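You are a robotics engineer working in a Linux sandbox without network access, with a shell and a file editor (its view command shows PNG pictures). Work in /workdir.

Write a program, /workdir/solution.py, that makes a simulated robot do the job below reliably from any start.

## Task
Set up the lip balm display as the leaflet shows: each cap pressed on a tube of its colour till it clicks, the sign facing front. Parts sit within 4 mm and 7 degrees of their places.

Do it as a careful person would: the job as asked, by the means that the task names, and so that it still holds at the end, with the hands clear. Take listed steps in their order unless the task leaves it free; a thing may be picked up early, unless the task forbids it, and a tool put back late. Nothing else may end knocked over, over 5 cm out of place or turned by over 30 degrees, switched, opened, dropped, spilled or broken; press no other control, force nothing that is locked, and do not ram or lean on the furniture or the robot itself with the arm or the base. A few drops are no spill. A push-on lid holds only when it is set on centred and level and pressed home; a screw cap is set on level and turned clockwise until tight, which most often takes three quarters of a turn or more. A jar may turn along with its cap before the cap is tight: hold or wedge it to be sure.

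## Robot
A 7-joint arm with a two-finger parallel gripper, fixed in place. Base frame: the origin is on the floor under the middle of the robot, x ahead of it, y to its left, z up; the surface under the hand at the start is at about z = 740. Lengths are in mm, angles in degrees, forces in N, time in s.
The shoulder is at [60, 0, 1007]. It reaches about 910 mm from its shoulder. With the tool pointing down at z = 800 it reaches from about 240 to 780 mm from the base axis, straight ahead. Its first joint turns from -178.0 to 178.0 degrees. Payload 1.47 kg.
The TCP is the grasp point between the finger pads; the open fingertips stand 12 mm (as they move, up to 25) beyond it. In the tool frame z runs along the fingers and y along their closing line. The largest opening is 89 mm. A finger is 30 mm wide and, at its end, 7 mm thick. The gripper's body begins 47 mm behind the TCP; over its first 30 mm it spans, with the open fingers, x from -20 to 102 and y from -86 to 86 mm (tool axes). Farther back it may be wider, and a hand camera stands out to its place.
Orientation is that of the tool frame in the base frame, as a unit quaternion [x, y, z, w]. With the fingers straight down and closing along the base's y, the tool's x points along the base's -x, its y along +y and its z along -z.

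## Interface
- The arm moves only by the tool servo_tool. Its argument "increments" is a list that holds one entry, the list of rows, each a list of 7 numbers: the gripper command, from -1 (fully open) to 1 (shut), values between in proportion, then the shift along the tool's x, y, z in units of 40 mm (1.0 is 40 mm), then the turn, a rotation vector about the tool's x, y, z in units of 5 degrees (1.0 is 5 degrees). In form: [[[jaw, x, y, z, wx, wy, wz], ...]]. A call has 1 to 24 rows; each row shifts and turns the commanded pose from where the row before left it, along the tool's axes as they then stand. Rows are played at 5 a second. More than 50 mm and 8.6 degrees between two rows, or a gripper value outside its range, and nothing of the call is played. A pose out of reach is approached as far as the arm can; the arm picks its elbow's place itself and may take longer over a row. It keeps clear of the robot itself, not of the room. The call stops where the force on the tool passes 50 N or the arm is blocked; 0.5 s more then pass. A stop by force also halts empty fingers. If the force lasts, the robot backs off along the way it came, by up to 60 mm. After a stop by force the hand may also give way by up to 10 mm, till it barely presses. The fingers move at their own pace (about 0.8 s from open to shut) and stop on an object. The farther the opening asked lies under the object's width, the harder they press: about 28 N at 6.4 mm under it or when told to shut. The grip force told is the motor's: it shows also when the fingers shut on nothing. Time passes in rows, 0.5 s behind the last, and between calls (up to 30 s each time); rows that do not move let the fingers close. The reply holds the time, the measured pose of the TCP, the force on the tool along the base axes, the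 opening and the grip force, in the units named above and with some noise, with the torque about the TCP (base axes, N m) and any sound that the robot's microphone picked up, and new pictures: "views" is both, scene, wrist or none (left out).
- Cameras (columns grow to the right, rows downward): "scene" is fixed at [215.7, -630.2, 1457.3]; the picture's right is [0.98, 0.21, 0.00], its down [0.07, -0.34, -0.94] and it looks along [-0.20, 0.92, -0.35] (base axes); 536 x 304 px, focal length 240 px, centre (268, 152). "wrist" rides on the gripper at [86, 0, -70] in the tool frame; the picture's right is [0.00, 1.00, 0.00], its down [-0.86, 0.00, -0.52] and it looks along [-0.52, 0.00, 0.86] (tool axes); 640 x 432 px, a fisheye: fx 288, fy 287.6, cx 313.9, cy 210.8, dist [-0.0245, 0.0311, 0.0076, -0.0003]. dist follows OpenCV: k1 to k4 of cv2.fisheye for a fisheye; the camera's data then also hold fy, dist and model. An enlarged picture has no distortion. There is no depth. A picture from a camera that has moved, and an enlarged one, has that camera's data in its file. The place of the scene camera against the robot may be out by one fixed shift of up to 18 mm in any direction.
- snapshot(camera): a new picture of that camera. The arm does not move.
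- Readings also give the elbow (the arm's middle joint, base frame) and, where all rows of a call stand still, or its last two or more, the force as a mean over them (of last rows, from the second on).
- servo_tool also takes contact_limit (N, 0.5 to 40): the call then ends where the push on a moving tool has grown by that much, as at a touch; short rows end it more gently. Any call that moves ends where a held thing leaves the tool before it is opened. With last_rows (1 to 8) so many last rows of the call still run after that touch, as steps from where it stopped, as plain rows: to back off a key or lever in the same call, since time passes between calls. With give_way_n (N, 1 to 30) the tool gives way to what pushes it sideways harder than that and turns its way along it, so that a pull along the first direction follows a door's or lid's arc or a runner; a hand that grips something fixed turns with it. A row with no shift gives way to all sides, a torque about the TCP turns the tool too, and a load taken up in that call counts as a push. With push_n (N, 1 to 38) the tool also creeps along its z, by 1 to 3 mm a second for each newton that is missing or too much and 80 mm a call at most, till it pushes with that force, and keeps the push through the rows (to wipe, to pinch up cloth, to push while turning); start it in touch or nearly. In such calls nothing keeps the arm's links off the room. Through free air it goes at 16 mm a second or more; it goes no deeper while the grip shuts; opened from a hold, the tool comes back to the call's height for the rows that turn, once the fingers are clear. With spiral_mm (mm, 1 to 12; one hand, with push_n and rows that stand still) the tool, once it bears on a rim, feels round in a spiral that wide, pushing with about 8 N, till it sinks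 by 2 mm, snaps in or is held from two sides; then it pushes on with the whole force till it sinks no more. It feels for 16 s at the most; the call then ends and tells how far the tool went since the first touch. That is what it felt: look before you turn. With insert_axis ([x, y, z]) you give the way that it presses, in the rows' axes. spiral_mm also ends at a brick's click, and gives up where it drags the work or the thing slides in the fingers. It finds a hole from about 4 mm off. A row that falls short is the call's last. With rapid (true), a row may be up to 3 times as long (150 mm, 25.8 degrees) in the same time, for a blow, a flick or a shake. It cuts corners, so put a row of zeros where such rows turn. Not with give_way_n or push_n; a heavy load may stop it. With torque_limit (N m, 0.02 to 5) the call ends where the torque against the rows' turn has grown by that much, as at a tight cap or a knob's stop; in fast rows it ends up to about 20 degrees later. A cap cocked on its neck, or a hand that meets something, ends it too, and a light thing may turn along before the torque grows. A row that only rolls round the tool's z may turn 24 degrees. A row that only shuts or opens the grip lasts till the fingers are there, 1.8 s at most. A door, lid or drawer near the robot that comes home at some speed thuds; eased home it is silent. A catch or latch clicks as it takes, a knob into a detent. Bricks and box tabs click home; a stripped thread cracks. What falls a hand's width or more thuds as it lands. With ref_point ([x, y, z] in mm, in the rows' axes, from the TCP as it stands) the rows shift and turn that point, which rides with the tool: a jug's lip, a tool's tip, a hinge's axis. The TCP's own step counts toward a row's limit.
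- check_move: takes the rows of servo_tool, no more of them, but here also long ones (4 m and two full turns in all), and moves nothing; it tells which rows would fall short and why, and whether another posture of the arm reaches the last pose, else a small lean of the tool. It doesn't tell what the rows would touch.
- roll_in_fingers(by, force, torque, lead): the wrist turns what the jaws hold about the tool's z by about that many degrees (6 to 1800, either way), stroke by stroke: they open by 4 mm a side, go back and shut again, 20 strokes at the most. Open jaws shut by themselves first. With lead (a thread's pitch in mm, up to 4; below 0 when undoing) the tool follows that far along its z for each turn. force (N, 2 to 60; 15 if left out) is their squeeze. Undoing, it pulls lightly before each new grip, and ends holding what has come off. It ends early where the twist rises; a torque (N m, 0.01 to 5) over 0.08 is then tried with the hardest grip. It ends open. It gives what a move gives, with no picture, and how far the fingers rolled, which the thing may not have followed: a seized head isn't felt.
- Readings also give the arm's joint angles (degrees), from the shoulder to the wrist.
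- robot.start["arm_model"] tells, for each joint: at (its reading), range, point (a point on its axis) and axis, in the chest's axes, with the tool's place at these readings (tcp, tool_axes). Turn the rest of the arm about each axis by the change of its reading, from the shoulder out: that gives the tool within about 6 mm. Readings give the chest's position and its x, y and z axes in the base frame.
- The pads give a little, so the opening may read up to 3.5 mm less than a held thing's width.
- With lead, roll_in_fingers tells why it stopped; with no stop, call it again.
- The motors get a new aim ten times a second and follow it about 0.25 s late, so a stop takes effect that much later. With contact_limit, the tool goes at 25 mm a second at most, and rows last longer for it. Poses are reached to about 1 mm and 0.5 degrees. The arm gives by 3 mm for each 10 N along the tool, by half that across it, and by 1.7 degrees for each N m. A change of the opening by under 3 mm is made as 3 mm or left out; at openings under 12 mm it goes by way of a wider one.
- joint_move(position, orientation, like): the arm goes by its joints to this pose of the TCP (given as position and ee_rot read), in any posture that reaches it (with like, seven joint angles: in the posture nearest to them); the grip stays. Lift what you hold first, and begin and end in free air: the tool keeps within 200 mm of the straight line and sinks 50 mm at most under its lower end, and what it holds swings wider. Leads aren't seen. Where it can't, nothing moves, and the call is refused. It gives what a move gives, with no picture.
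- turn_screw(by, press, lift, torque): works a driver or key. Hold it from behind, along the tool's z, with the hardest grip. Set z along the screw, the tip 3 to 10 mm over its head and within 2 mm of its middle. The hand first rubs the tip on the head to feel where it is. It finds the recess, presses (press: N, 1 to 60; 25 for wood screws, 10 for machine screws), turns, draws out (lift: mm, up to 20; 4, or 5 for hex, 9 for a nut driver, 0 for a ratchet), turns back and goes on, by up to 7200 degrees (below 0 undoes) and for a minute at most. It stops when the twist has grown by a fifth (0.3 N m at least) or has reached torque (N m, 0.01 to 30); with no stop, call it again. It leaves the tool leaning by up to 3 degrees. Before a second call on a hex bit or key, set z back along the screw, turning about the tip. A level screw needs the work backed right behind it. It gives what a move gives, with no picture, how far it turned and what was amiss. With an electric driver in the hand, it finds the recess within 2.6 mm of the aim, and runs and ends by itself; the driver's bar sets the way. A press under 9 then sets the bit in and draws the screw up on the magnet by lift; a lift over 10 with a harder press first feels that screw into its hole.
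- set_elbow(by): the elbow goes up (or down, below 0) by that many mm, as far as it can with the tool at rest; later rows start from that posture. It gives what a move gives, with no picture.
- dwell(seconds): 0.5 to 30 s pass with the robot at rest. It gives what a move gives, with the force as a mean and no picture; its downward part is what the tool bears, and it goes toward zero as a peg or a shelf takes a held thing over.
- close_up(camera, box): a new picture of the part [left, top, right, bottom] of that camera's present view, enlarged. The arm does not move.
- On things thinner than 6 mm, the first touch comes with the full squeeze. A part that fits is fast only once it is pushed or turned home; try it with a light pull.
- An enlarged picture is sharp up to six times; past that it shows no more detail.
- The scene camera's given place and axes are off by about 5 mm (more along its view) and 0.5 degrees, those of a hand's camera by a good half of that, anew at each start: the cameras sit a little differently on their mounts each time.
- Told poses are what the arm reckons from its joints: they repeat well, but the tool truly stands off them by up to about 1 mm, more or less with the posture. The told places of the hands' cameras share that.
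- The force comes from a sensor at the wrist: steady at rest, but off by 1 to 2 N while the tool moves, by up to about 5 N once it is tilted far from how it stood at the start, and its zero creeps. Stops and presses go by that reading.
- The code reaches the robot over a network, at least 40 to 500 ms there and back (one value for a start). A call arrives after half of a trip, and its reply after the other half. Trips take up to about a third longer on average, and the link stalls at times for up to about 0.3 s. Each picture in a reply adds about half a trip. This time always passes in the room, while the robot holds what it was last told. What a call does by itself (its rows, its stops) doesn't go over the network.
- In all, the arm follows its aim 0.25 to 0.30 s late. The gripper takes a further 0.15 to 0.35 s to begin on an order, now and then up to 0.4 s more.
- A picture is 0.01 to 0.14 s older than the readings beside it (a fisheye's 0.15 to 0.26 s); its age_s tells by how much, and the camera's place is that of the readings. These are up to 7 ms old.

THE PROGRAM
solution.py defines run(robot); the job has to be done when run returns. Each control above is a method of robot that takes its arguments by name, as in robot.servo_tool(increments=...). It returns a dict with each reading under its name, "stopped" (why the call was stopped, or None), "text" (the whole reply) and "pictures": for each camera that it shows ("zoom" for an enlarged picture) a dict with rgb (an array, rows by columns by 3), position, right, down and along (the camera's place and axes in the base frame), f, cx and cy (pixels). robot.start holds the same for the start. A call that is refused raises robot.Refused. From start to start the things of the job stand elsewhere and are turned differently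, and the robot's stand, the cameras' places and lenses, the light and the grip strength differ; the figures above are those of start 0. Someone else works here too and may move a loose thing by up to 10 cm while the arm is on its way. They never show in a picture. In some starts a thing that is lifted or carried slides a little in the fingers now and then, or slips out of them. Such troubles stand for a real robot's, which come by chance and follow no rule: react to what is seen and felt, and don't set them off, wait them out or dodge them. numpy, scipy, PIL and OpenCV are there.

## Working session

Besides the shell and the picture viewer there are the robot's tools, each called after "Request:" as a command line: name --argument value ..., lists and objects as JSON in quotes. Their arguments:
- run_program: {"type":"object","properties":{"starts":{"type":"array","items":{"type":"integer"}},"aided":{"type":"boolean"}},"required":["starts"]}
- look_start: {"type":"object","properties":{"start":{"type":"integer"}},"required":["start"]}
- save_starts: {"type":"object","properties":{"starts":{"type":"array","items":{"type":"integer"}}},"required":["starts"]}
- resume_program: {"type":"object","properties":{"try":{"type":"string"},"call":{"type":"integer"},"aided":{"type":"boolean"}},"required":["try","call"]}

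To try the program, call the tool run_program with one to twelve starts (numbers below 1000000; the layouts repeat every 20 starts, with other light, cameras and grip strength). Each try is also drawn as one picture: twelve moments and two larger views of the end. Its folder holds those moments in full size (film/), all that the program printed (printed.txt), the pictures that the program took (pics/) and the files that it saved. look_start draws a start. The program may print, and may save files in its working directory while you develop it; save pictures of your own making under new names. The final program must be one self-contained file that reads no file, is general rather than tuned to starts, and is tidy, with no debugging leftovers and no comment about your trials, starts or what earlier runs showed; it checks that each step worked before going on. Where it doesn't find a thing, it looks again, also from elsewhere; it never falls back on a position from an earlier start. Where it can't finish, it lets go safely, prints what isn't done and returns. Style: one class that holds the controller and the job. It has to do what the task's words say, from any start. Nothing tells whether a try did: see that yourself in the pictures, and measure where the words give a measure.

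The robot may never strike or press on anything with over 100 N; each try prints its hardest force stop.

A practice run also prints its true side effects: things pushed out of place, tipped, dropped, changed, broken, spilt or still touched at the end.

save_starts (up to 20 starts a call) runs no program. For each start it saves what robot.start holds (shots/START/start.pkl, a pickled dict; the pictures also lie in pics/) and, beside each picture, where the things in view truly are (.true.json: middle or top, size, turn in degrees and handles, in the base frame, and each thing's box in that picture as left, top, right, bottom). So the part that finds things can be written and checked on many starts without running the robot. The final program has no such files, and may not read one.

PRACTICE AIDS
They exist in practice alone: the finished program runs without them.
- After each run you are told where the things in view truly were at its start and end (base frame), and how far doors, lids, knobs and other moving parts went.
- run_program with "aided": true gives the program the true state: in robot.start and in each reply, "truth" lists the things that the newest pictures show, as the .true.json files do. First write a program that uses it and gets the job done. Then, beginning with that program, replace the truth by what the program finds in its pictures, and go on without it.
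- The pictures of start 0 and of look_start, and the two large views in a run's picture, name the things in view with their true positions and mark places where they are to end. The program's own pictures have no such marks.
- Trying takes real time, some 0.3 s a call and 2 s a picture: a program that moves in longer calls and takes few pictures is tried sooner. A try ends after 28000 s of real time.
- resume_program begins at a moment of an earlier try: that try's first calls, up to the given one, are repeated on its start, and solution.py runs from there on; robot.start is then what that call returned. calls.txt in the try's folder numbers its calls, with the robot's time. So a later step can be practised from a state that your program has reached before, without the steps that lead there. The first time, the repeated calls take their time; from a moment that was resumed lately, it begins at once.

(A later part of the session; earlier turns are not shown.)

```bash
cd /workdir && cat src/30_vision.py src/40_plan.py
```

```text
# ---------------------------------------------------------------- pictures

def table_colour(rgb):
    """The colour of the bare table, which serves as white."""
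    pixels = rgb[::3, ::3].reshape(-1, 3) + 1.0
    tint = np.log(pixels[:, ::2] / pixels[:, 1:2])
    white, limit = np.array([0.05, -0.08]), 0.2
    for _ in range(4):
        grey = (np.linalg.norm(tint - white, axis=1) < limit) & (pixels[:, 1] > np.median(pixels[:, 1]))
        if grey.sum() < 50:
            return np.full(3, pixels[:, 1].mean())
        white, limit = np.median(tint[grey], 0), 0.08
    return np.median(pixels[grey], 0)


def make_view(picture, mount, white, hand, opening, boxes):
    """A picture with its camera's pose put right by mount, and the boxes of what may block its view."""
    left, _, right = np.linalg.svd(np.array([picture["right"], picture["down"], picture["along"]]).T)
    told = pose(picture["position"])
    told[:3, :3] = left @ right
    return SimpleNamespace(
        told=told, camera=told @ mount, hand=hand, cache={}, boxes=boxes,
        fingers=[(hand, low, high) for low, high in finger_boxes(opening)],
        focal=np.array([picture["f"], picture.get("fy", picture["f"])]),
        centre=np.array([picture["cx"], picture["cy"]]), fisheye=picture.get("dist"),
        rgb=picture["rgb"], image=(picture["rgb"] / white).astype(np.float32))


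def project(view, points, camera=None):
    camera = view.camera if camera is None else camera
    local = (np.asarray(points, float) - camera[:3, 3]) @ camera[:3, :3]
    if view.fisheye is None:
        return local[..., :2] / np.maximum(local[..., 2:], 1.0) * view.focal + view.centre
    angle = np.arctan2(np.linalg.norm(local[..., :2], axis=-1, keepdims=True), local[..., 2:])
    bent = angle * (1 + sum(k * np.minimum(angle, 1.4) ** (2 * i + 2) for i, k in enumerate(view.fisheye)))
    return unit(local[..., :2]) * bent * view.focal + view.centre


def pixels_per_mm(view, point):
    return view.focal[0] / np.linalg.norm(np.asarray(point) - view.camera[:3, 3])


def sample(image, pixels, outside=0.0):
    """The image at an array of pixels (..., 2)."""
    flat = pixels.reshape(-1, 2).astype(np.float32)
    rows = np.resize(flat, (len(flat) // 1024 + 1, 1024, 2))
    values = cv2.remap(image, rows, None, cv2.INTER_LINEAR, borderValue=(outside,) * 4)
    return values.reshape(-1, *image.shape[2:])[:len(flat)].reshape(*pixels.shape[:-1], *image.shape[2:])


def inside(view, points):
    pixels = project(view, points)
    return ((pixels > 4) & (pixels < np.array(view.image.shape[1::-1]) - 5)).all(1)


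def hidden(view, points, middle):
    """Which points lie outside the picture, or behind the hand or a thing other than that at middle."""
    boxes = view.fingers + [box for box in view.boxes if distance(middle, box) > 4]
    return ~inside(view, points) | behind(points, boxes, view.camera[:3, 3])


def colour_map(view, colour):
    """1 where the picture has that colour."""
    if "hsv" not in view.cache:
        view.cache["hsv"] = cv2.split(cv2.cvtColor(cv2.GaussianBlur(view.image, (0, 0), 0.8), cv2.COLOR_RGB2HSV))
    if colour not in view.cache:
        hue, strength, value = view.cache["hsv"]

        def tint(low, high, least, most=1.0):
            return (hue > low) & (hue < high) & (strength > least) & (strength <= most) & (value > 0.1)
        masks = {"mint": lambda: tint(112, 172, 0.13), "rose": lambda: tint(305, 356, 0.12),
                 "honey": lambda: tint(37, 62, 0.53) | tint(42, 62, 0.3),
                 "wood": lambda: tint(29, 50, 0.24, 0.6), "brown": lambda: tint(12, 31, 0.33),
                 "blue": lambda: tint(190, 240, 0.2), "green": lambda: tint(80, 172, 0.12),
                 "table": lambda: (strength < 0.14) & (value > 0.3)}
        view.cache[colour] = masks[colour]().astype(np.float32)
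    return view.cache[colour]


def edge_map(view, blur):
    """How strongly an edge runs through each pixel, as (cos, sin) of twice its normal's angle."""
    blur = max(0.7, round(blur * 2) / 2)
    if blur not in view.cache:
        smooth = cv2.GaussianBlur(view.image, (0, 0), 0.6 * blur)
        scale = 0.3 * blur / (smooth.mean(2, keepdims=True) + 0.2)
        gx, gy = cv2.Sobel(smooth, -1, 1, 0) * scale, cv2.Sobel(smooth, -1, 0, 1) * scale
        tensor = cv2.GaussianBlur(np.dstack([(gx * gx - gy * gy).sum(2), (2 * gx * gy).sum(2),
                                             (gx * gx + gy * gy).sum(2)]), (0, 0), 0.6 * blur)
        size = np.sqrt(tensor[..., 2:])
        view.cache[blur] = np.ascontiguousarray(tensor[..., :2] / (size + 1e-4) / (size + 0.15))
    return view.cache[blur]


def seen_edges(view, part, place):
    """The part's outline at that place: its points in its own frame and in the base frame, and
    their normals in the picture."""
    local, tangents = outline(part.kind, apply(inverse(place), view.camera[:3, 3]))
    keep = local[:, 2] >= part.sunk
    local, tangents = local[keep], tangents[keep]
    points = apply(place, local)
    run = unit(project(view, apply(place, local + 0.2 * tangents)) - project(view, points))
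    return local, points, run[:, ::-1] * (1, -1)


def colour_share(view, part, place, shifts):
    """How much of the part's skin shows its colour, for each shift of the place."""
    colour, points = skin(part.kind, part.colour, apply(inverse(place), view.camera[:3, 3]))
    points = apply(place, points)
    visible = ~hidden(view, points, middle_of(part, place))
    if abs(shifts).max() < 12 and visible.sum() > 2:
        points = points[visible]
    return sample(colour_map(view, colour), project(view, points + shifts[:, None])).mean(1)


def scan(view, part, places, shifts, step, count):
    """The count best (score, pose) among all shifts of the places, well apart from one another."""
    found = []
    for place in places:
        middle = shifts.mean(0)
        place, moves = shifted(place, middle), shifts - middle
        colours = colour_share(view, part, place, moves)
        likely = np.argsort(-colours)[:2500]
        likely = likely[colours[likely] > 0.3]
        if not len(likely):
            continue
        _, points, normals = seen_edges(view, part, place)
        thin = slice(None, None, max(1, len(points) // 100))
        if count == 1:
            thin = ~hidden(view, points, middle_of(part, place))
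        doubled = np.stack([normals[:, 0] ** 2 - normals[:, 1] ** 2, 2 * normals.prod(1)], 1)[thin]
        edges = edge_map(view, 0.6 * step * pixels_per_mm(view, points.mean(0)))
        fits = (sample(edges, project(view, points[thin] + moves[likely, None])) * doubled).sum(2).mean(1)
        scores = fits + 0.3 * colours[likely]
        for _ in range(count):
            best = scores.argmax()
            if scores[best] > 0:
                found.append((scores[best], shifted(place, moves[likely[best]])))
            scores[np.linalg.norm(moves[likely] - moves[likely[best]], axis=1) < 3 * step] = 0
    return sorted(found, key=lambda item: -item[0])[:count]


def match_edges(view, part, place, reach):
    """For the outline's visible points: the nearest clear edge within reach (mm) in the picture."""
    local, points, normals = seen_edges(view, part, place)
    visible = ~hidden(view, points, middle_of(part, place))
    local, points, normals = local[visible], points[visible], normals[visible]
    scale = pixels_per_mm(view, apply(place, local.mean(0)) if len(local) else place[:3, 3])
    reach = max(reach * scale, 1.5)
    steps = span(reach + 2, 0.5)
    pixels = project(view, points)
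    across = normals[:, None, None] * steps[:, None, None]
    beside = (normals[:, ::-1] * (1, -1))[:, None, None] * span(1.5, 0.75)[:, None]
    profile = sample(view.image, pixels[:, None, None] + across + beside, np.nan).mean(2)
    rise = np.linalg.norm(profile[:, 4:] - profile[:, :-4], axis=2)
    rise = np.nan_to_num(rise / (profile.mean(2).mean(1, keepdims=True) + 0.2))
    before, here, after = rise[:, :-2], rise[:, 1:-1], rise[:, 2:]
    offsets = steps[3:-3] + 0.25 * (before - after) / np.minimum(before - 2 * here + after, -1e-9)
    peaks = (here >= before) & (here > after) & (here > 0.045)
    merit = np.where(peaks, np.minimum(here, 0.5) ** 0.7 * np.exp(-np.where(peaks, offsets / reach, 0) ** 2), 0)
    best = (np.arange(len(local)), merit.argmax(1))
    found = peaks[best]
    offset = np.where(found, offsets[best], np.inf)
    return SimpleNamespace(local=local[found], normals=normals[found], weight=np.minimum(here[best][found] / 0.2, 1),
                           pixels=pixels[found] + normals[found] * offset[found, None], scale=scale,
                           share=(abs(offset) < max(0.9, 0.3 * scale)).sum() / max(len(local), 28))


def edge_errors(view, matches, place, camera=None):
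    """How far (mm) the outline lies from the edges that were matched."""
    apart = project(view, apply(place, matches.local), camera) - matches.pixels
    return (apart * matches.normals).sum(1) / matches.scale


def refine(view, part, place, play, frame=None, reaches=(2.0, 1.2, 0.7, 0.5)):
    """Fits the pose to the picture's edges. play tells how far it may shift along and turn about
    the axes of frame (by default, level axes at its own origin). Returns pose and quality."""
    frame = pose(place[:3, 3]) if frame is None else frame
    within, play, change = inverse(frame) @ place, np.asarray(play, float), np.zeros(6)

    def placed(by):
        return frame @ pose(*np.split(by * play, 2)) @ within
    for reach in reaches:
        matches = match_edges(view, part, placed(change), reach)
        if len(matches.local) < 8:
            return place, 0.0
        for _ in range(3):
            errors = edge_errors(view, matches, placed(change))
            slopes = np.stack([(edge_errors(view, matches, placed(change + 1e-3 * axis)) - errors) / 1e-3
                               for axis in np.eye(6)], 1)
            weights = matches.weight / (1 + (errors / max(0.3 * reach, 0.4 / matches.scale)) ** 2) / 0.3 ** 2
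            change -= np.linalg.solve(slopes.T * weights @ slopes + np.eye(6), slopes.T * weights @ errors + change)
    place = placed(change)
    matches = match_edges(view, part, place, reaches[-1])
    colour = colour_share(view, part, place, np.zeros((1, 3)))[0]
    return place, matches.share * min(1.0, 0.4 + colour)


def locate(view, part, places, shifts, step, play, frame=None, count=3):
    """The best (pose, quality) of the part among all shifts of the places."""
    fits = [refine(view, part, place, play, frame, (1.2 * step, 0.7 * step, 0.7, 0.5))
            for _, place in scan(view, part, places, shifts, step, count)]
    return max(fits, key=lambda fit: fit[1], default=(places[0], 0.0))


def calibrate(views, stand):
    """The camera's true pose in its told frame, and the stand's pose, from views on all sides."""
    matches = []
    for view in views:
        place, quality = locate(view, stand, [stand.pose @ upright((0, 0, 0), a) for a in span(3, 1.5)],
                                grid(span(16, 2), span(16, 2), [0]), 2, (5, 5, 5, 0.5, 0.5, 3), count=2)
        if quality > 0.5:
            matches.append((view, match_edges(view, stand, place, 0.5), place))
    if len(matches) < 3 or max(gap(m[2], matches[0][2]) for m in matches) > 16:
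        return None

    def unpack(x):
        return pose(x[:3], x[3:6]), stand.pose @ upright((x[6], x[7], 0), x[8])

    def errors(x):
        mount, place = unpack(x)
        return np.concatenate([edge_errors(view, found, place, view.told @ mount) for view, found, _ in matches]
                              + [x[:6] * (0.2, 0.2, 0.2, 2, 2, 2)])
    result = least_squares(errors, np.zeros(9), loss="soft_l1", f_scale=0.5)
    return unpack(result.x) if np.median(abs(result.fun)) < 0.5 else None


def on_level(view, pixel, level):
    """The point at that height which shows at a pixel of the fisheye's picture."""
    offset = (np.asarray(pixel) - view.centre) / view.focal
    angle = bent = np.linalg.norm(offset)
    for _ in range(5):
        angle = bent / (1 + sum(k * angle ** (2 * i + 2) for i, k in enumerate(view.fisheye)))
    ray = view.camera[:3, :3] @ np.append(unit(offset) * np.sin(angle), np.cos(angle))
    return view.camera[:3, 3] + ray * (level - view.camera[2, 3]) / min(ray[2], -0.05)


def blobs(view, colour, least, most):
    """The patches of that colour within the arm's reach and of a size (mm) between least and most,
    as points a little over the table."""
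    _, _, stats, middles = cv2.connectedComponentsWithStats(colour_map(view, colour).astype(np.uint8))
    spots = [(on_level(view, middle, TABLE + 30), np.sqrt(stat[4])) for stat, middle in zip(stats[1:], middles[1:])
             if stat[4] > 8]
    return [spot for spot, size in spots
            if least < size / pixels_per_mm(view, spot) < most and 150 < np.linalg.norm((spot - SHOULDER)[:2]) < 840]


def ground_share(view, colour, point, *radii):
    """How much of the level rings round the point shows that colour."""
    points = np.vstack([ring(point, radius, 24)[0] for radius in radii])
    return sample(colour_map(view, colour), project(view, points)).mean()


def hollowness(view, part, end):
    """How dark an end of the part (0 its foot, 1 its top) looks, as does a cap's mouth or a post's slot."""
    wide, _, top = SIZE[part.kind]
    facing = wide / 2 * along(heading(apply(inverse(part.pose), view.camera[:3, 3])))
    face, flank = [sample(view.image, project(view, apply(part.pose, points))).mean(1) for points in (
        grid(span(4.5, 0.75), span(4.5, 0.75), [end * top]), facing + grid([0], [0], top / 2 + span(4, 1)))]
    if part.kind == "cap":
        return 1 - np.median(face) / np.median(flank)
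    return 1 - np.percentile(face, 8) / np.percentile(face, 70)


# ---------------------------------------------------------------- reach, clearance and grips

def azimuth(place):
    return heading(place[:3, 3] - SHOULDER)


def wrist_roll(hand):
    return wrap(azimuth(hand) - hand_yaw(hand))


def overreach(hand):
    """By how much the arm is too short for this pose."""
    x, y, z = (hand[:3, 3] - SHOULDER) @ hand[:3, :3]
    return np.hypot(z - WRIST_BEHIND, np.hypot(x, y) - WRIST_ASIDE) - ARM_LENGTH


def within_reach(hand):
    for _ in range(5):
        hand = shifted(hand, -max(overreach(hand), 0) * along(azimuth(hand)))
    return hand


@lru_cache
def hand_points(opening=OPEN):
    """Points all through the tapering fingers, the gripper's body and the camera's bracket."""
    fingers = [(x, side * (opening / 2 + share * np.interp(up, (0, 18, 34, 40), (7.5, 14, 17, 28))), fingertip(opening) - up)
               for x, side, share, up in grid(span(FINGER_HALF, FINGER_HALF / 2), (-1, 1), (0, 0.5, 1), range(0, 73, 4))]
    body = [grid(np.linspace(back, 104, 12), np.linspace(-66, 66, 12), depths)
            for back, depths in ((-22, (-47, -62)), (-48, (-77, -100, -130, -160)))]
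    return np.vstack([fingers, *body])


def lowest(hand):
    return apply(hand, hand_points())[:, 2].min()


def strain(hand, boxes, opening=OPEN):
    """How awkward a pose of the hand is among these obstacles; infinite if it can't be taken."""
    unfolded = gap(hand @ pose((0, 0, -WRIST_BEHIND)), pose(SHOULDER)) - ARM_FOLDED
    if overreach(hand) > 0 or unfolded < 0 or abs(wrist_roll(hand)) > WRIST_ROLL:
        return np.inf
    points = apply(hand, hand_points(opening))
    if points[:, 2].min() < TABLE + 1:
        return np.inf
    clear = min([distance(points, box).min() for box in boxes if distance(hand[:3, 3], box) < 210], default=99)
    if clear < 1:
        return np.inf
    return ((wrist_roll(hand) / 130) ** 2 + (max(14 - clear, 0) / 4) ** 2 + (180 - lean_of(hand)) / 20
            + max(overreach(hand) + 12, 0) / 8 + max(60 - unfolded, 0) / 30)


def headroom(points, box, margin):
    """How far the points must rise to pass over the box with that margin."""
    heights = corners_of(box)[:, 2]
    near = distance(points * (1, 1, 0) + heights.mean() * UP, box) < margin
    return heights.max() + margin - points[near, 2].min(initial=np.inf)


def make_grip(part, hand, hold, cost=0.0):
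    """hold is the part's pose in the tool frame, cost how awkward the grip is in itself."""
    by_ends = abs(hold[1, 2]) > 0.7
    width = SIZE[part.kind][2] if by_ends else WIDTHS[part.kind]
    opening = width + 8 if by_ends else OPEN + 13 * (part.kind == "sign")
    return SimpleNamespace(hand=hand, hold=hold, cost=cost, width=width, opening=opening)


def low_grip(part, point, yaw, pitch, width=0.0, cost=0.0):
    """The grip with the fingertips just over that point."""
    tips = point + (2.5 + FINGER_HALF * abs(np.sin(np.radians(pitch)))) * UP
    hand = hand_pose(tips, yaw, pitch) @ pose((0, 0, -fingertip(width)))
    return make_grip(part, hand, inverse(hand) @ part.pose, cost)


def lying_grips(part):
    """Grips that can stand the part up, and others, by its flanks or its ends, that can only move it."""
    axis, (wide, _, length) = heading(part.pose[:3, 2]), SIZE[part.kind]

    def under(at):
        return apply(part.pose, (0, 0, at)) - wide / 2 * UP
    ways = [low_grip(part, under(at), axis + turn, pitch) for turn, pitch, at in RIGHTING_GRIPS[part.kind]]
    for yaw in (axis, axis + 180):
        for at in np.linspace(5, length - 5, 2 + int(length / 30)):
            ways += [low_grip(part, under(at) + ahead * along(yaw), yaw, pitch, cost=1)
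                     for pitch, ahead in ((0, 0), (0, -11), (0, 11), (20, 10), (40, 12))]
        if length < FULL_OPENING - 8 and abs(lean_of(part.pose) - 90) < 8:
            ways += [low_grip(part, under(length / 2) + aside * along(yaw + 90), yaw + 90, 0, length, 2 + abs(aside) / 6)
                     for aside in (0, -9, 9, -12, 12)]
    return ways


def grips(part):
    """The ways to take the part."""
    if lying(part):
        return lying_grips(part)
    (height, depth), is_sign, is_cap = GRIPS[part.kind], part.kind == "sign", part.kind == "cap"
    place = upright(part.pose[:3, 3] if standing(part) else ground_under(part), heading(part.pose[:3, 0]))
    ways = [] if standing(part) else [low_grip(part, place[:3, 3] + 8 * along(yaw), yaw, -10) for yaw in range(0, 360, 15)]
    for yaw, pitch, aside, lean, higher in grid(np.arange(0, 360, TURNS[part.kind]), (0, 12, 24), span(1, 1),
                                                span(3.5 * is_sign, 3.5), (0, 4.5) if is_cap else [0]):
        back = FINGER_HALF * np.tan(np.radians(pitch)) * is_cap
        grip = hand_pose((0, 0, height + higher), yaw, pitch) @ pose((aside * (20 if is_sign else 8), 0, -depth - back))
        hand = place @ pose(turn=(lean, 0, 0)) @ grip
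        hold = inverse(grip) if standing(part) else inverse(hand) @ part.pose
        ways.append(make_grip(part, hand, hold, abs(aside) * (0.05 if is_sign else 5) + 2 * higher))
    return ways


def all_turns(kind, place):
    """The poses that count as this place."""
    return [place @ upright((0, 0, 0), a) for a in (range(0, 360, 15) if kind in ("tube", "cap") else [0])]


def righted_places(part, hold, spot):
    """The poses in which the part, held so, can be left to stand at this spot of the table. A cap is
    left tilted, to keep the hand off the table, and tips the rest of the way: from lying onto its
    foot, from its head onto its side."""
    pitch = np.degrees(np.arctan2(hold[0, 2], -hold[2, 2]))
    if part.kind == "cap" and (-30 < pitch < 82 or 160 < pitch < 175):
        pitch = np.clip(pitch, -12, 64)
    if abs(hold[1, 2]) > 0.7 or not -70 < pitch < 105:
        return []
    places = [hand_pose((0, 0, 0), yaw, pitch) @ hold for yaw in azimuth(pose(spot)) + span(80, 20)]
    rims = np.vstack([ring((0, 0, z), SIZE[part.kind][0] / 2, 12)[0] for z in (0, SIZE[part.kind][2])])
    return [shifted(place, spot - (*middle_of(part, place)[:2], apply(place, rims)[:, 2].min())) for place in places]


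def moved_places(part, hold, spot):
    """The poses at this spot of the table in which the part rests as it did; if lying, across the arm's reach."""
    rest = inverse(upright(ground_under(part), heading(part.pose[:3, 2 * lying(part)]))) @ part.pose
    turns = (-110, -90, -70, 70, 90, 110) if lying(part) else range(0, 360, 45)
    return [upright(spot, azimuth(pose(spot)) + turn) @ rest for turn in turns]
```

```bash
cd /workdir && cat build.sh build_drop.sh dev/hooks.py dev/ed.py dev/sum.py dev/dr.py; ls dev runs
```

```text
#!/bin/bash
cd /workdir
cat src/*.py > solution.py
if [ "$1" != final ]; then cat dev/hooks.py >> solution.py; fi
python -c "import solution" && rm -rf __pycache__ && wc -l solution.py
#!/bin/bash
# usage: build_drop.sh "[steps]" "[drop at]" "[tilts]"
cd /workdir; ./build.sh; cat dev/drop.py >> solution.py; echo "DROP_STEPS, DROP_AT, DROP_TILTS, DROP_LIFT = $1, $2, $3, ${4:-15}" >> solution.py


# ================================================================ development hooks
import pickle, time as _time
np.set_printoptions(precision=2, suppress=True, linewidth=200)
_LOG = open("log.txt", "w"); _S = SimpleNamespace(n=0, job=None, truth=[], t=0, depth=0, view=None)
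def log(*a): print(f"[{_S.t:6.1f}]" + "  " * _S.depth, *a, file=_LOG, flush=True)
def desc(P): return "none" if P is None else f"{P[:3,3].round(1)} yaw {heading(P[:3,0]):.1f} lean {lean_of(P):.1f}"
class _Robot:
    def __init__(s, r): s.r = r; s.start = r.start; s.Refused = r.Refused; s.calls = 0
    def __getattr__(s, name):
        def call(**k):
            o = getattr(s.r, name)(**k); s.calls += 1; _S.last = o; _S.t = o.get("time_s", _S.t)
            if o.get("truth"): _S.truth = o["truth"]
            opts = {a: b for a, b in k.items() if a not in ("increments", "insert_axis")}
            if name == "servo_tool" and (o["stopped"] or opts or o.get("heard")):
                log("call", s.calls, opts, "p", o["position"], "F", o["wrist_force"], "w", o["gripper_width"], "q7", o["joint angles"][6], "|", (o["stopped"] or "").replace("the force on the tool changed by as much as was asked","touch").replace("stopped in ","").split("; the commanded")[0][:260], "|", o.get("heard") or "")
            return o
        return call
_make_view = make_view
def make_view(*a):
    v = _make_view(*a); _S.n += 1; v.n = _S.n; v.truth = _S.truth
    d = {k: x for k, x in vars(v).items() if k not in ("image", "cache", "rgb")}
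    d["png"] = cv2.imencode(".jpg", v.rgb[..., ::-1], [cv2.IMWRITE_JPEG_QUALITY, 96])[1]; d["white"] = a[2]
    pickle.dump(d, open(f"v{v.n:03d}.pkl", "wb")); return v
_FITS = []
_NAMES = {"tube": "lip balm", "cap": "balm cap", "post": "sign post", "sign": "display sign", "stand": "display stand", "block": "pouring block", "board": "cap board", "rack": "sign holder"}
def _note(tag, view, part, P, q):
    c = apply(P, (0, 0, SIZE[part.kind][2] / 2)); T = [t for t in view.truth if _NAMES[part.kind] in t["name"]]; e = ""
    if T and q > 0.3:
        t = min(T, key=lambda t: np.linalg.norm(c - t["centre"])); e = f"err {(c - t['centre']).round(1)} tilt {t['tilt']} yaw {t['yaw']}"
    if tag != "loc" or part is not getattr(_S.job, "held", None) and (q > 0.5 or _S.depth > 1): log(tag, f"v{view.n}", part.kind, part.colour or "", desc(P), f"q {q:.2f}", e)
    _FITS.append((tag, view.n, part.kind, part.colour, part.sunk, P, q)); pickle.dump(_FITS, open("fits.pkl", "wb"))
_locate = locate
def locate(view, part, *a, **k):
    P, q = _locate(view, part, *a, **k); _note("loc", view, part, P, q); return P, q
def _trace(name):
    f = getattr(DisplayJob, name)
    def g(self, *a, **k):
        log(">", name, *[getattr(x, "name", None) or getattr(x, "kind", "") for x in a], "call", self.robot.calls); _S.depth += 1; _S.job = self
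        try: return f(self, *a, **k)
        except RuntimeError as e: log("!!", e); raise
        finally: _S.depth -= 1
    setattr(DisplayJob, name, g)
for _n in ("find_stand calibrate_camera take_stock do_step pick set_in press_home inspect release find_hole stand_up look_at_ends free_spots unwind put_down get_clear withdraw").split():
    if hasattr(DisplayJob, _n): _trace(_n)
_mh = DisplayJob.measure_hold
def measure_hold(self, view, *a, **k):
    before = self.grip.hold; q = _mh(self, view, *a, **k); _note("hold", view, self.held, view.hand @ self.grip.hold, q or 0)
    log("   hold", before[:3, 3], "->", self.grip.hold[:3, 3], "turn", turn_of(self.grip.hold @ inverse(before))); return q
DisplayJob.measure_hold = measure_hold
_cc = DisplayJob.calibrate_camera
def calibrate_camera(self):
    _cc(self); log("mount", self.mount[:3, 3], turn_of(self.mount), desc(self.stand.pose))
DisplayJob.calibrate_camera = calibrate_camera
_run = run
def run(robot):
    t = _time.process_time()
    try: _run(_Robot(robot))
    finally: log("end cpu", round(_time.process_time() - t))

_ho = hollowness
def hollowness(view, part, end):
    h = _ho(view, part, end); log("hollowness", f"v{view.n}", end, round(float(h), 2)); return h
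_cg = DisplayJob.choose_grip
def choose_grip(self, part, places):
    g = _cg(self, part, places); h = g and g.hand
    if not part.at_home or not standing(part): log("grip", "none" if g is None else f"{h[:3,3].round(0)} roll {wrist_roll(h):.0f} pitch {180-lean_of(h):.0f}*{np.sign(h[2,0]):.0f} open {g.opening} cost {g.cost} strain {strain(h, self.obstacles(part.pose), g.opening):.1f}")
    if g is None: pickle.dump((vars(part), [vars(p) for p in self.parts()], self.obstacles(part.pose)), open("nogrip.pkl", "wb"))
    return g
DisplayJob.choose_grip = choose_grip
_sd = DisplayJob.set_down
def set_down(self, places):
    c, p = self.easiest(places, self.grip)
    if p is not None:
        h = p @ inverse(self.grip.hold); log("set_down", len(places), f"strain {c:.1f}", desc(p), f"roll {wrist_roll(h):.0f} pitch {180-lean_of(h):.0f}*{np.sign(h[2,0]):.0f}")
    return _sd(self, places)
DisplayJob.set_down = set_down

_mv = DisplayJob.follow
def follow(self, aims):
    start, goal = self.aim, aims[-1]
    try: return _mv(self, aims)
    except RuntimeError:
        log("move from", desc(start), "to", desc(goal), "at", desc(self.hand), "over", round(overreach(self.hand)), _S.last["joint angles"], _S.last["elbow"], _S.last["text"][:400].replace("\n", " ")); raise
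DisplayJob.follow = follow
def sub(p,a,b):
    s=open(p).read(); assert s.count(a)>=1,(p,a); open(p,'w').write(s.replace(a,b))
def between(p,a,b,new):
    s=open(p).read(); i=s.index(a); j=s.index(b,i) if b else len(s); open(p,'w').write(s[:i]+new+s[j:])
V='src/30_vision.py'; J='src/50_job.py'; P='src/40_plan.py'; H='src/10_head.py'; S='src/20_shapes.py'; D='dev/hooks.py'
# per run: pecks, presses, setbacks, stand shift
import re,sys,glob
for d in sorted(sum([glob.glob(f'runs/{p}*') for p in sys.argv[1:]],[])):
    L=open(d+'/log.txt').read().splitlines(); out=[]; mode=None
    for l in L:
        m=re.search(r'> (\w+) ?(.*) call',l)
        if m:
            mode=m.group(1)
            if mode=='find_hole': out.append([kind,0])
            if mode=='press_home': out.append(['!',0])
            if mode=='set_in': kind=[k for k in ('tube','cap','post','sign') if k in m.group(2)][0][0]
        elif 'contact_limit' in l and mode in('find_hole','press_home'): out[-1][1]+=1
    first=[l for l in L if 'do_step' in l]
    print(d[5:],' '.join(f'{k}{n}' for k,n in out),'| stock',first[0].split()[-1] if first else '-','|',L[-1])
    for l in L:
        if 'move from' in l or 'left the tool |' in l or 'thud' in l: print('     ',re.sub(r'\s+',' ',l)[:520])
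# drop outcomes
import re,sys,glob
for d in sorted(sum([glob.glob(f'runs/{p}*') for p in sys.argv[1:]],[])):
    print('==',d); L=open(d+'/log.txt').read().splitlines(); n=0; prev=''; seen=set(); loc=''
    for l in L:
        t=re.sub(r'\s+',' ',l)
        if 'DROPPED' in l or 'left the tool |' in l: n=0; seen=set(); print(t[:110]); continue
        if re.search(r'loc v.*q (0\.[7-9]|1\.)',l): loc=t
        if re.search(r'set_down|!!|move from|hollowness.* 0\.|> look_at_ends|grip ',l) and 'on purpose' not in l:
            k=re.sub(r'[-\d.]+','',t)
            if k==prev or ('move from' in l or '!!' in l) and k in seen: continue
            prev=k; seen.add(k); n+=1
            if n<14:
                if 'grip' in l and loc and 'stand' not in loc: print('     ',loc[:130]); loc=''
                print('   ',t[:260 if 'move from' in l else 130])
dev:
ba.py
base_explore.py
col.py
dims.py
dims2.py
dr.py
drop.py
ed.py
geo.py
hooks.py
leaf.png
lib.py
m_scene_0.png
m_scene_12.png
m_scene_18.png
m_scene_6.png
m_wrist_0.png
m_wrist_12.png
m_wrist_18.png
m_wrist_6.png
mont.py
mounts.pkl
ng.py
out.png
pf.py
q.py
show.py
stat.py
stock.py
sum.py
t1.py
t2.py
t3.py
t4.py
th.py
tl.py
tr.py
v.py
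vis.py
z.py

runs:
002_start1
003_start0
004_start0
005_start0
006_start0
007_start0
008_start0
009_start0
010_start22
010_start24
010_start28
010_start33
010_start37
010_start46
011_start0
012_start0
013_start0
014_start0
015_start0
016_start0
017_start0
017_start22
017_start23
018_start21
018_start24
018_start25
018_start26
018_start27
018_start28
018_start29
018_start30
018_start31
020_start24
020_start25
020_start27
020_start32
020_start33
020_start34
020_start35
020_start36
020_start37
020_start38
020_start39
021_start40
021_start41
021_start42
021_start43
022_start44
022_start45
022_start47
022_start48
023_start49
023_start50
023_start51
023_start52
023_start53
023_start54
023_start55
023_start56
023_start57
023_start58
024_start58
025_start60
025_start61
025_start62
025_start63
025_start64
026_start60
026_start61
026_start62
026_start63
026_start64
```

```bash
cd /workdir && cat dev/drop.py && ./build_drop.sh "[12,13]" "[12]" "[0]" && tail -1 solution.py
```

```text
# ================================================================ practice: simulated drops
import zlib
def _scenario(self):
    rng = np.random.default_rng(zlib.crc32(self.robot.start["pictures"]["wrist"]["rgb"].tobytes()))
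    if not self.persist("looking round", self.prepare): return
    order = DROP_STEPS
    pending = set(DROP_AT)
    _carry, _follow, _do = DisplayJob.carry, DisplayJob.follow, DisplayJob.set_in
    def set_in(self, step):
        _S.drop = self.steps.index(step) in pending; pending.discard(self.steps.index(step)); _S.follows = 0
        return _do(self, step)
    def follow(self, aims):
        if getattr(_S, "drop", False):
            _S.follows += 1
            if _S.follows == 2:
                _S.drop = False; k = int(rng.uniform(0.1, 0.9) * len(aims)); tilt = rng.choice(DROP_TILTS)
                if tilt:
                    self.play(aims[:k + 1]); self.move(raised(self.aim, DROP_LIFT) @ pose(turn=(0, tilt, 0))); self.jaws = 40; self.play([self.aim] * 4)
                else:
                    self.play(aims[:max(k - 2, 1)]); self.jaws = 40; self.play(aims[max(k - 2, 1):k + 4] or [self.aim])
                log("DROPPED", self.held.kind, desc(self.hand @ self.grip.hold)); self.jaws = OPEN
                raise RuntimeError("dropped on purpose")
        return _follow(self, aims)
    DisplayJob.set_in, DisplayJob.follow = set_in, follow
    for i in order:
        step = self.steps[i]
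        if not self.persist(step.name, self.do_step, step): print("FAILED", step.name); break
    self.persist("withdrawing", self.withdraw)
DisplayJob.run = _scenario
1557 solution.py
DROP_STEPS, DROP_AT, DROP_TILTS, DROP_LIFT = [12,13], [12], [0], 15
```

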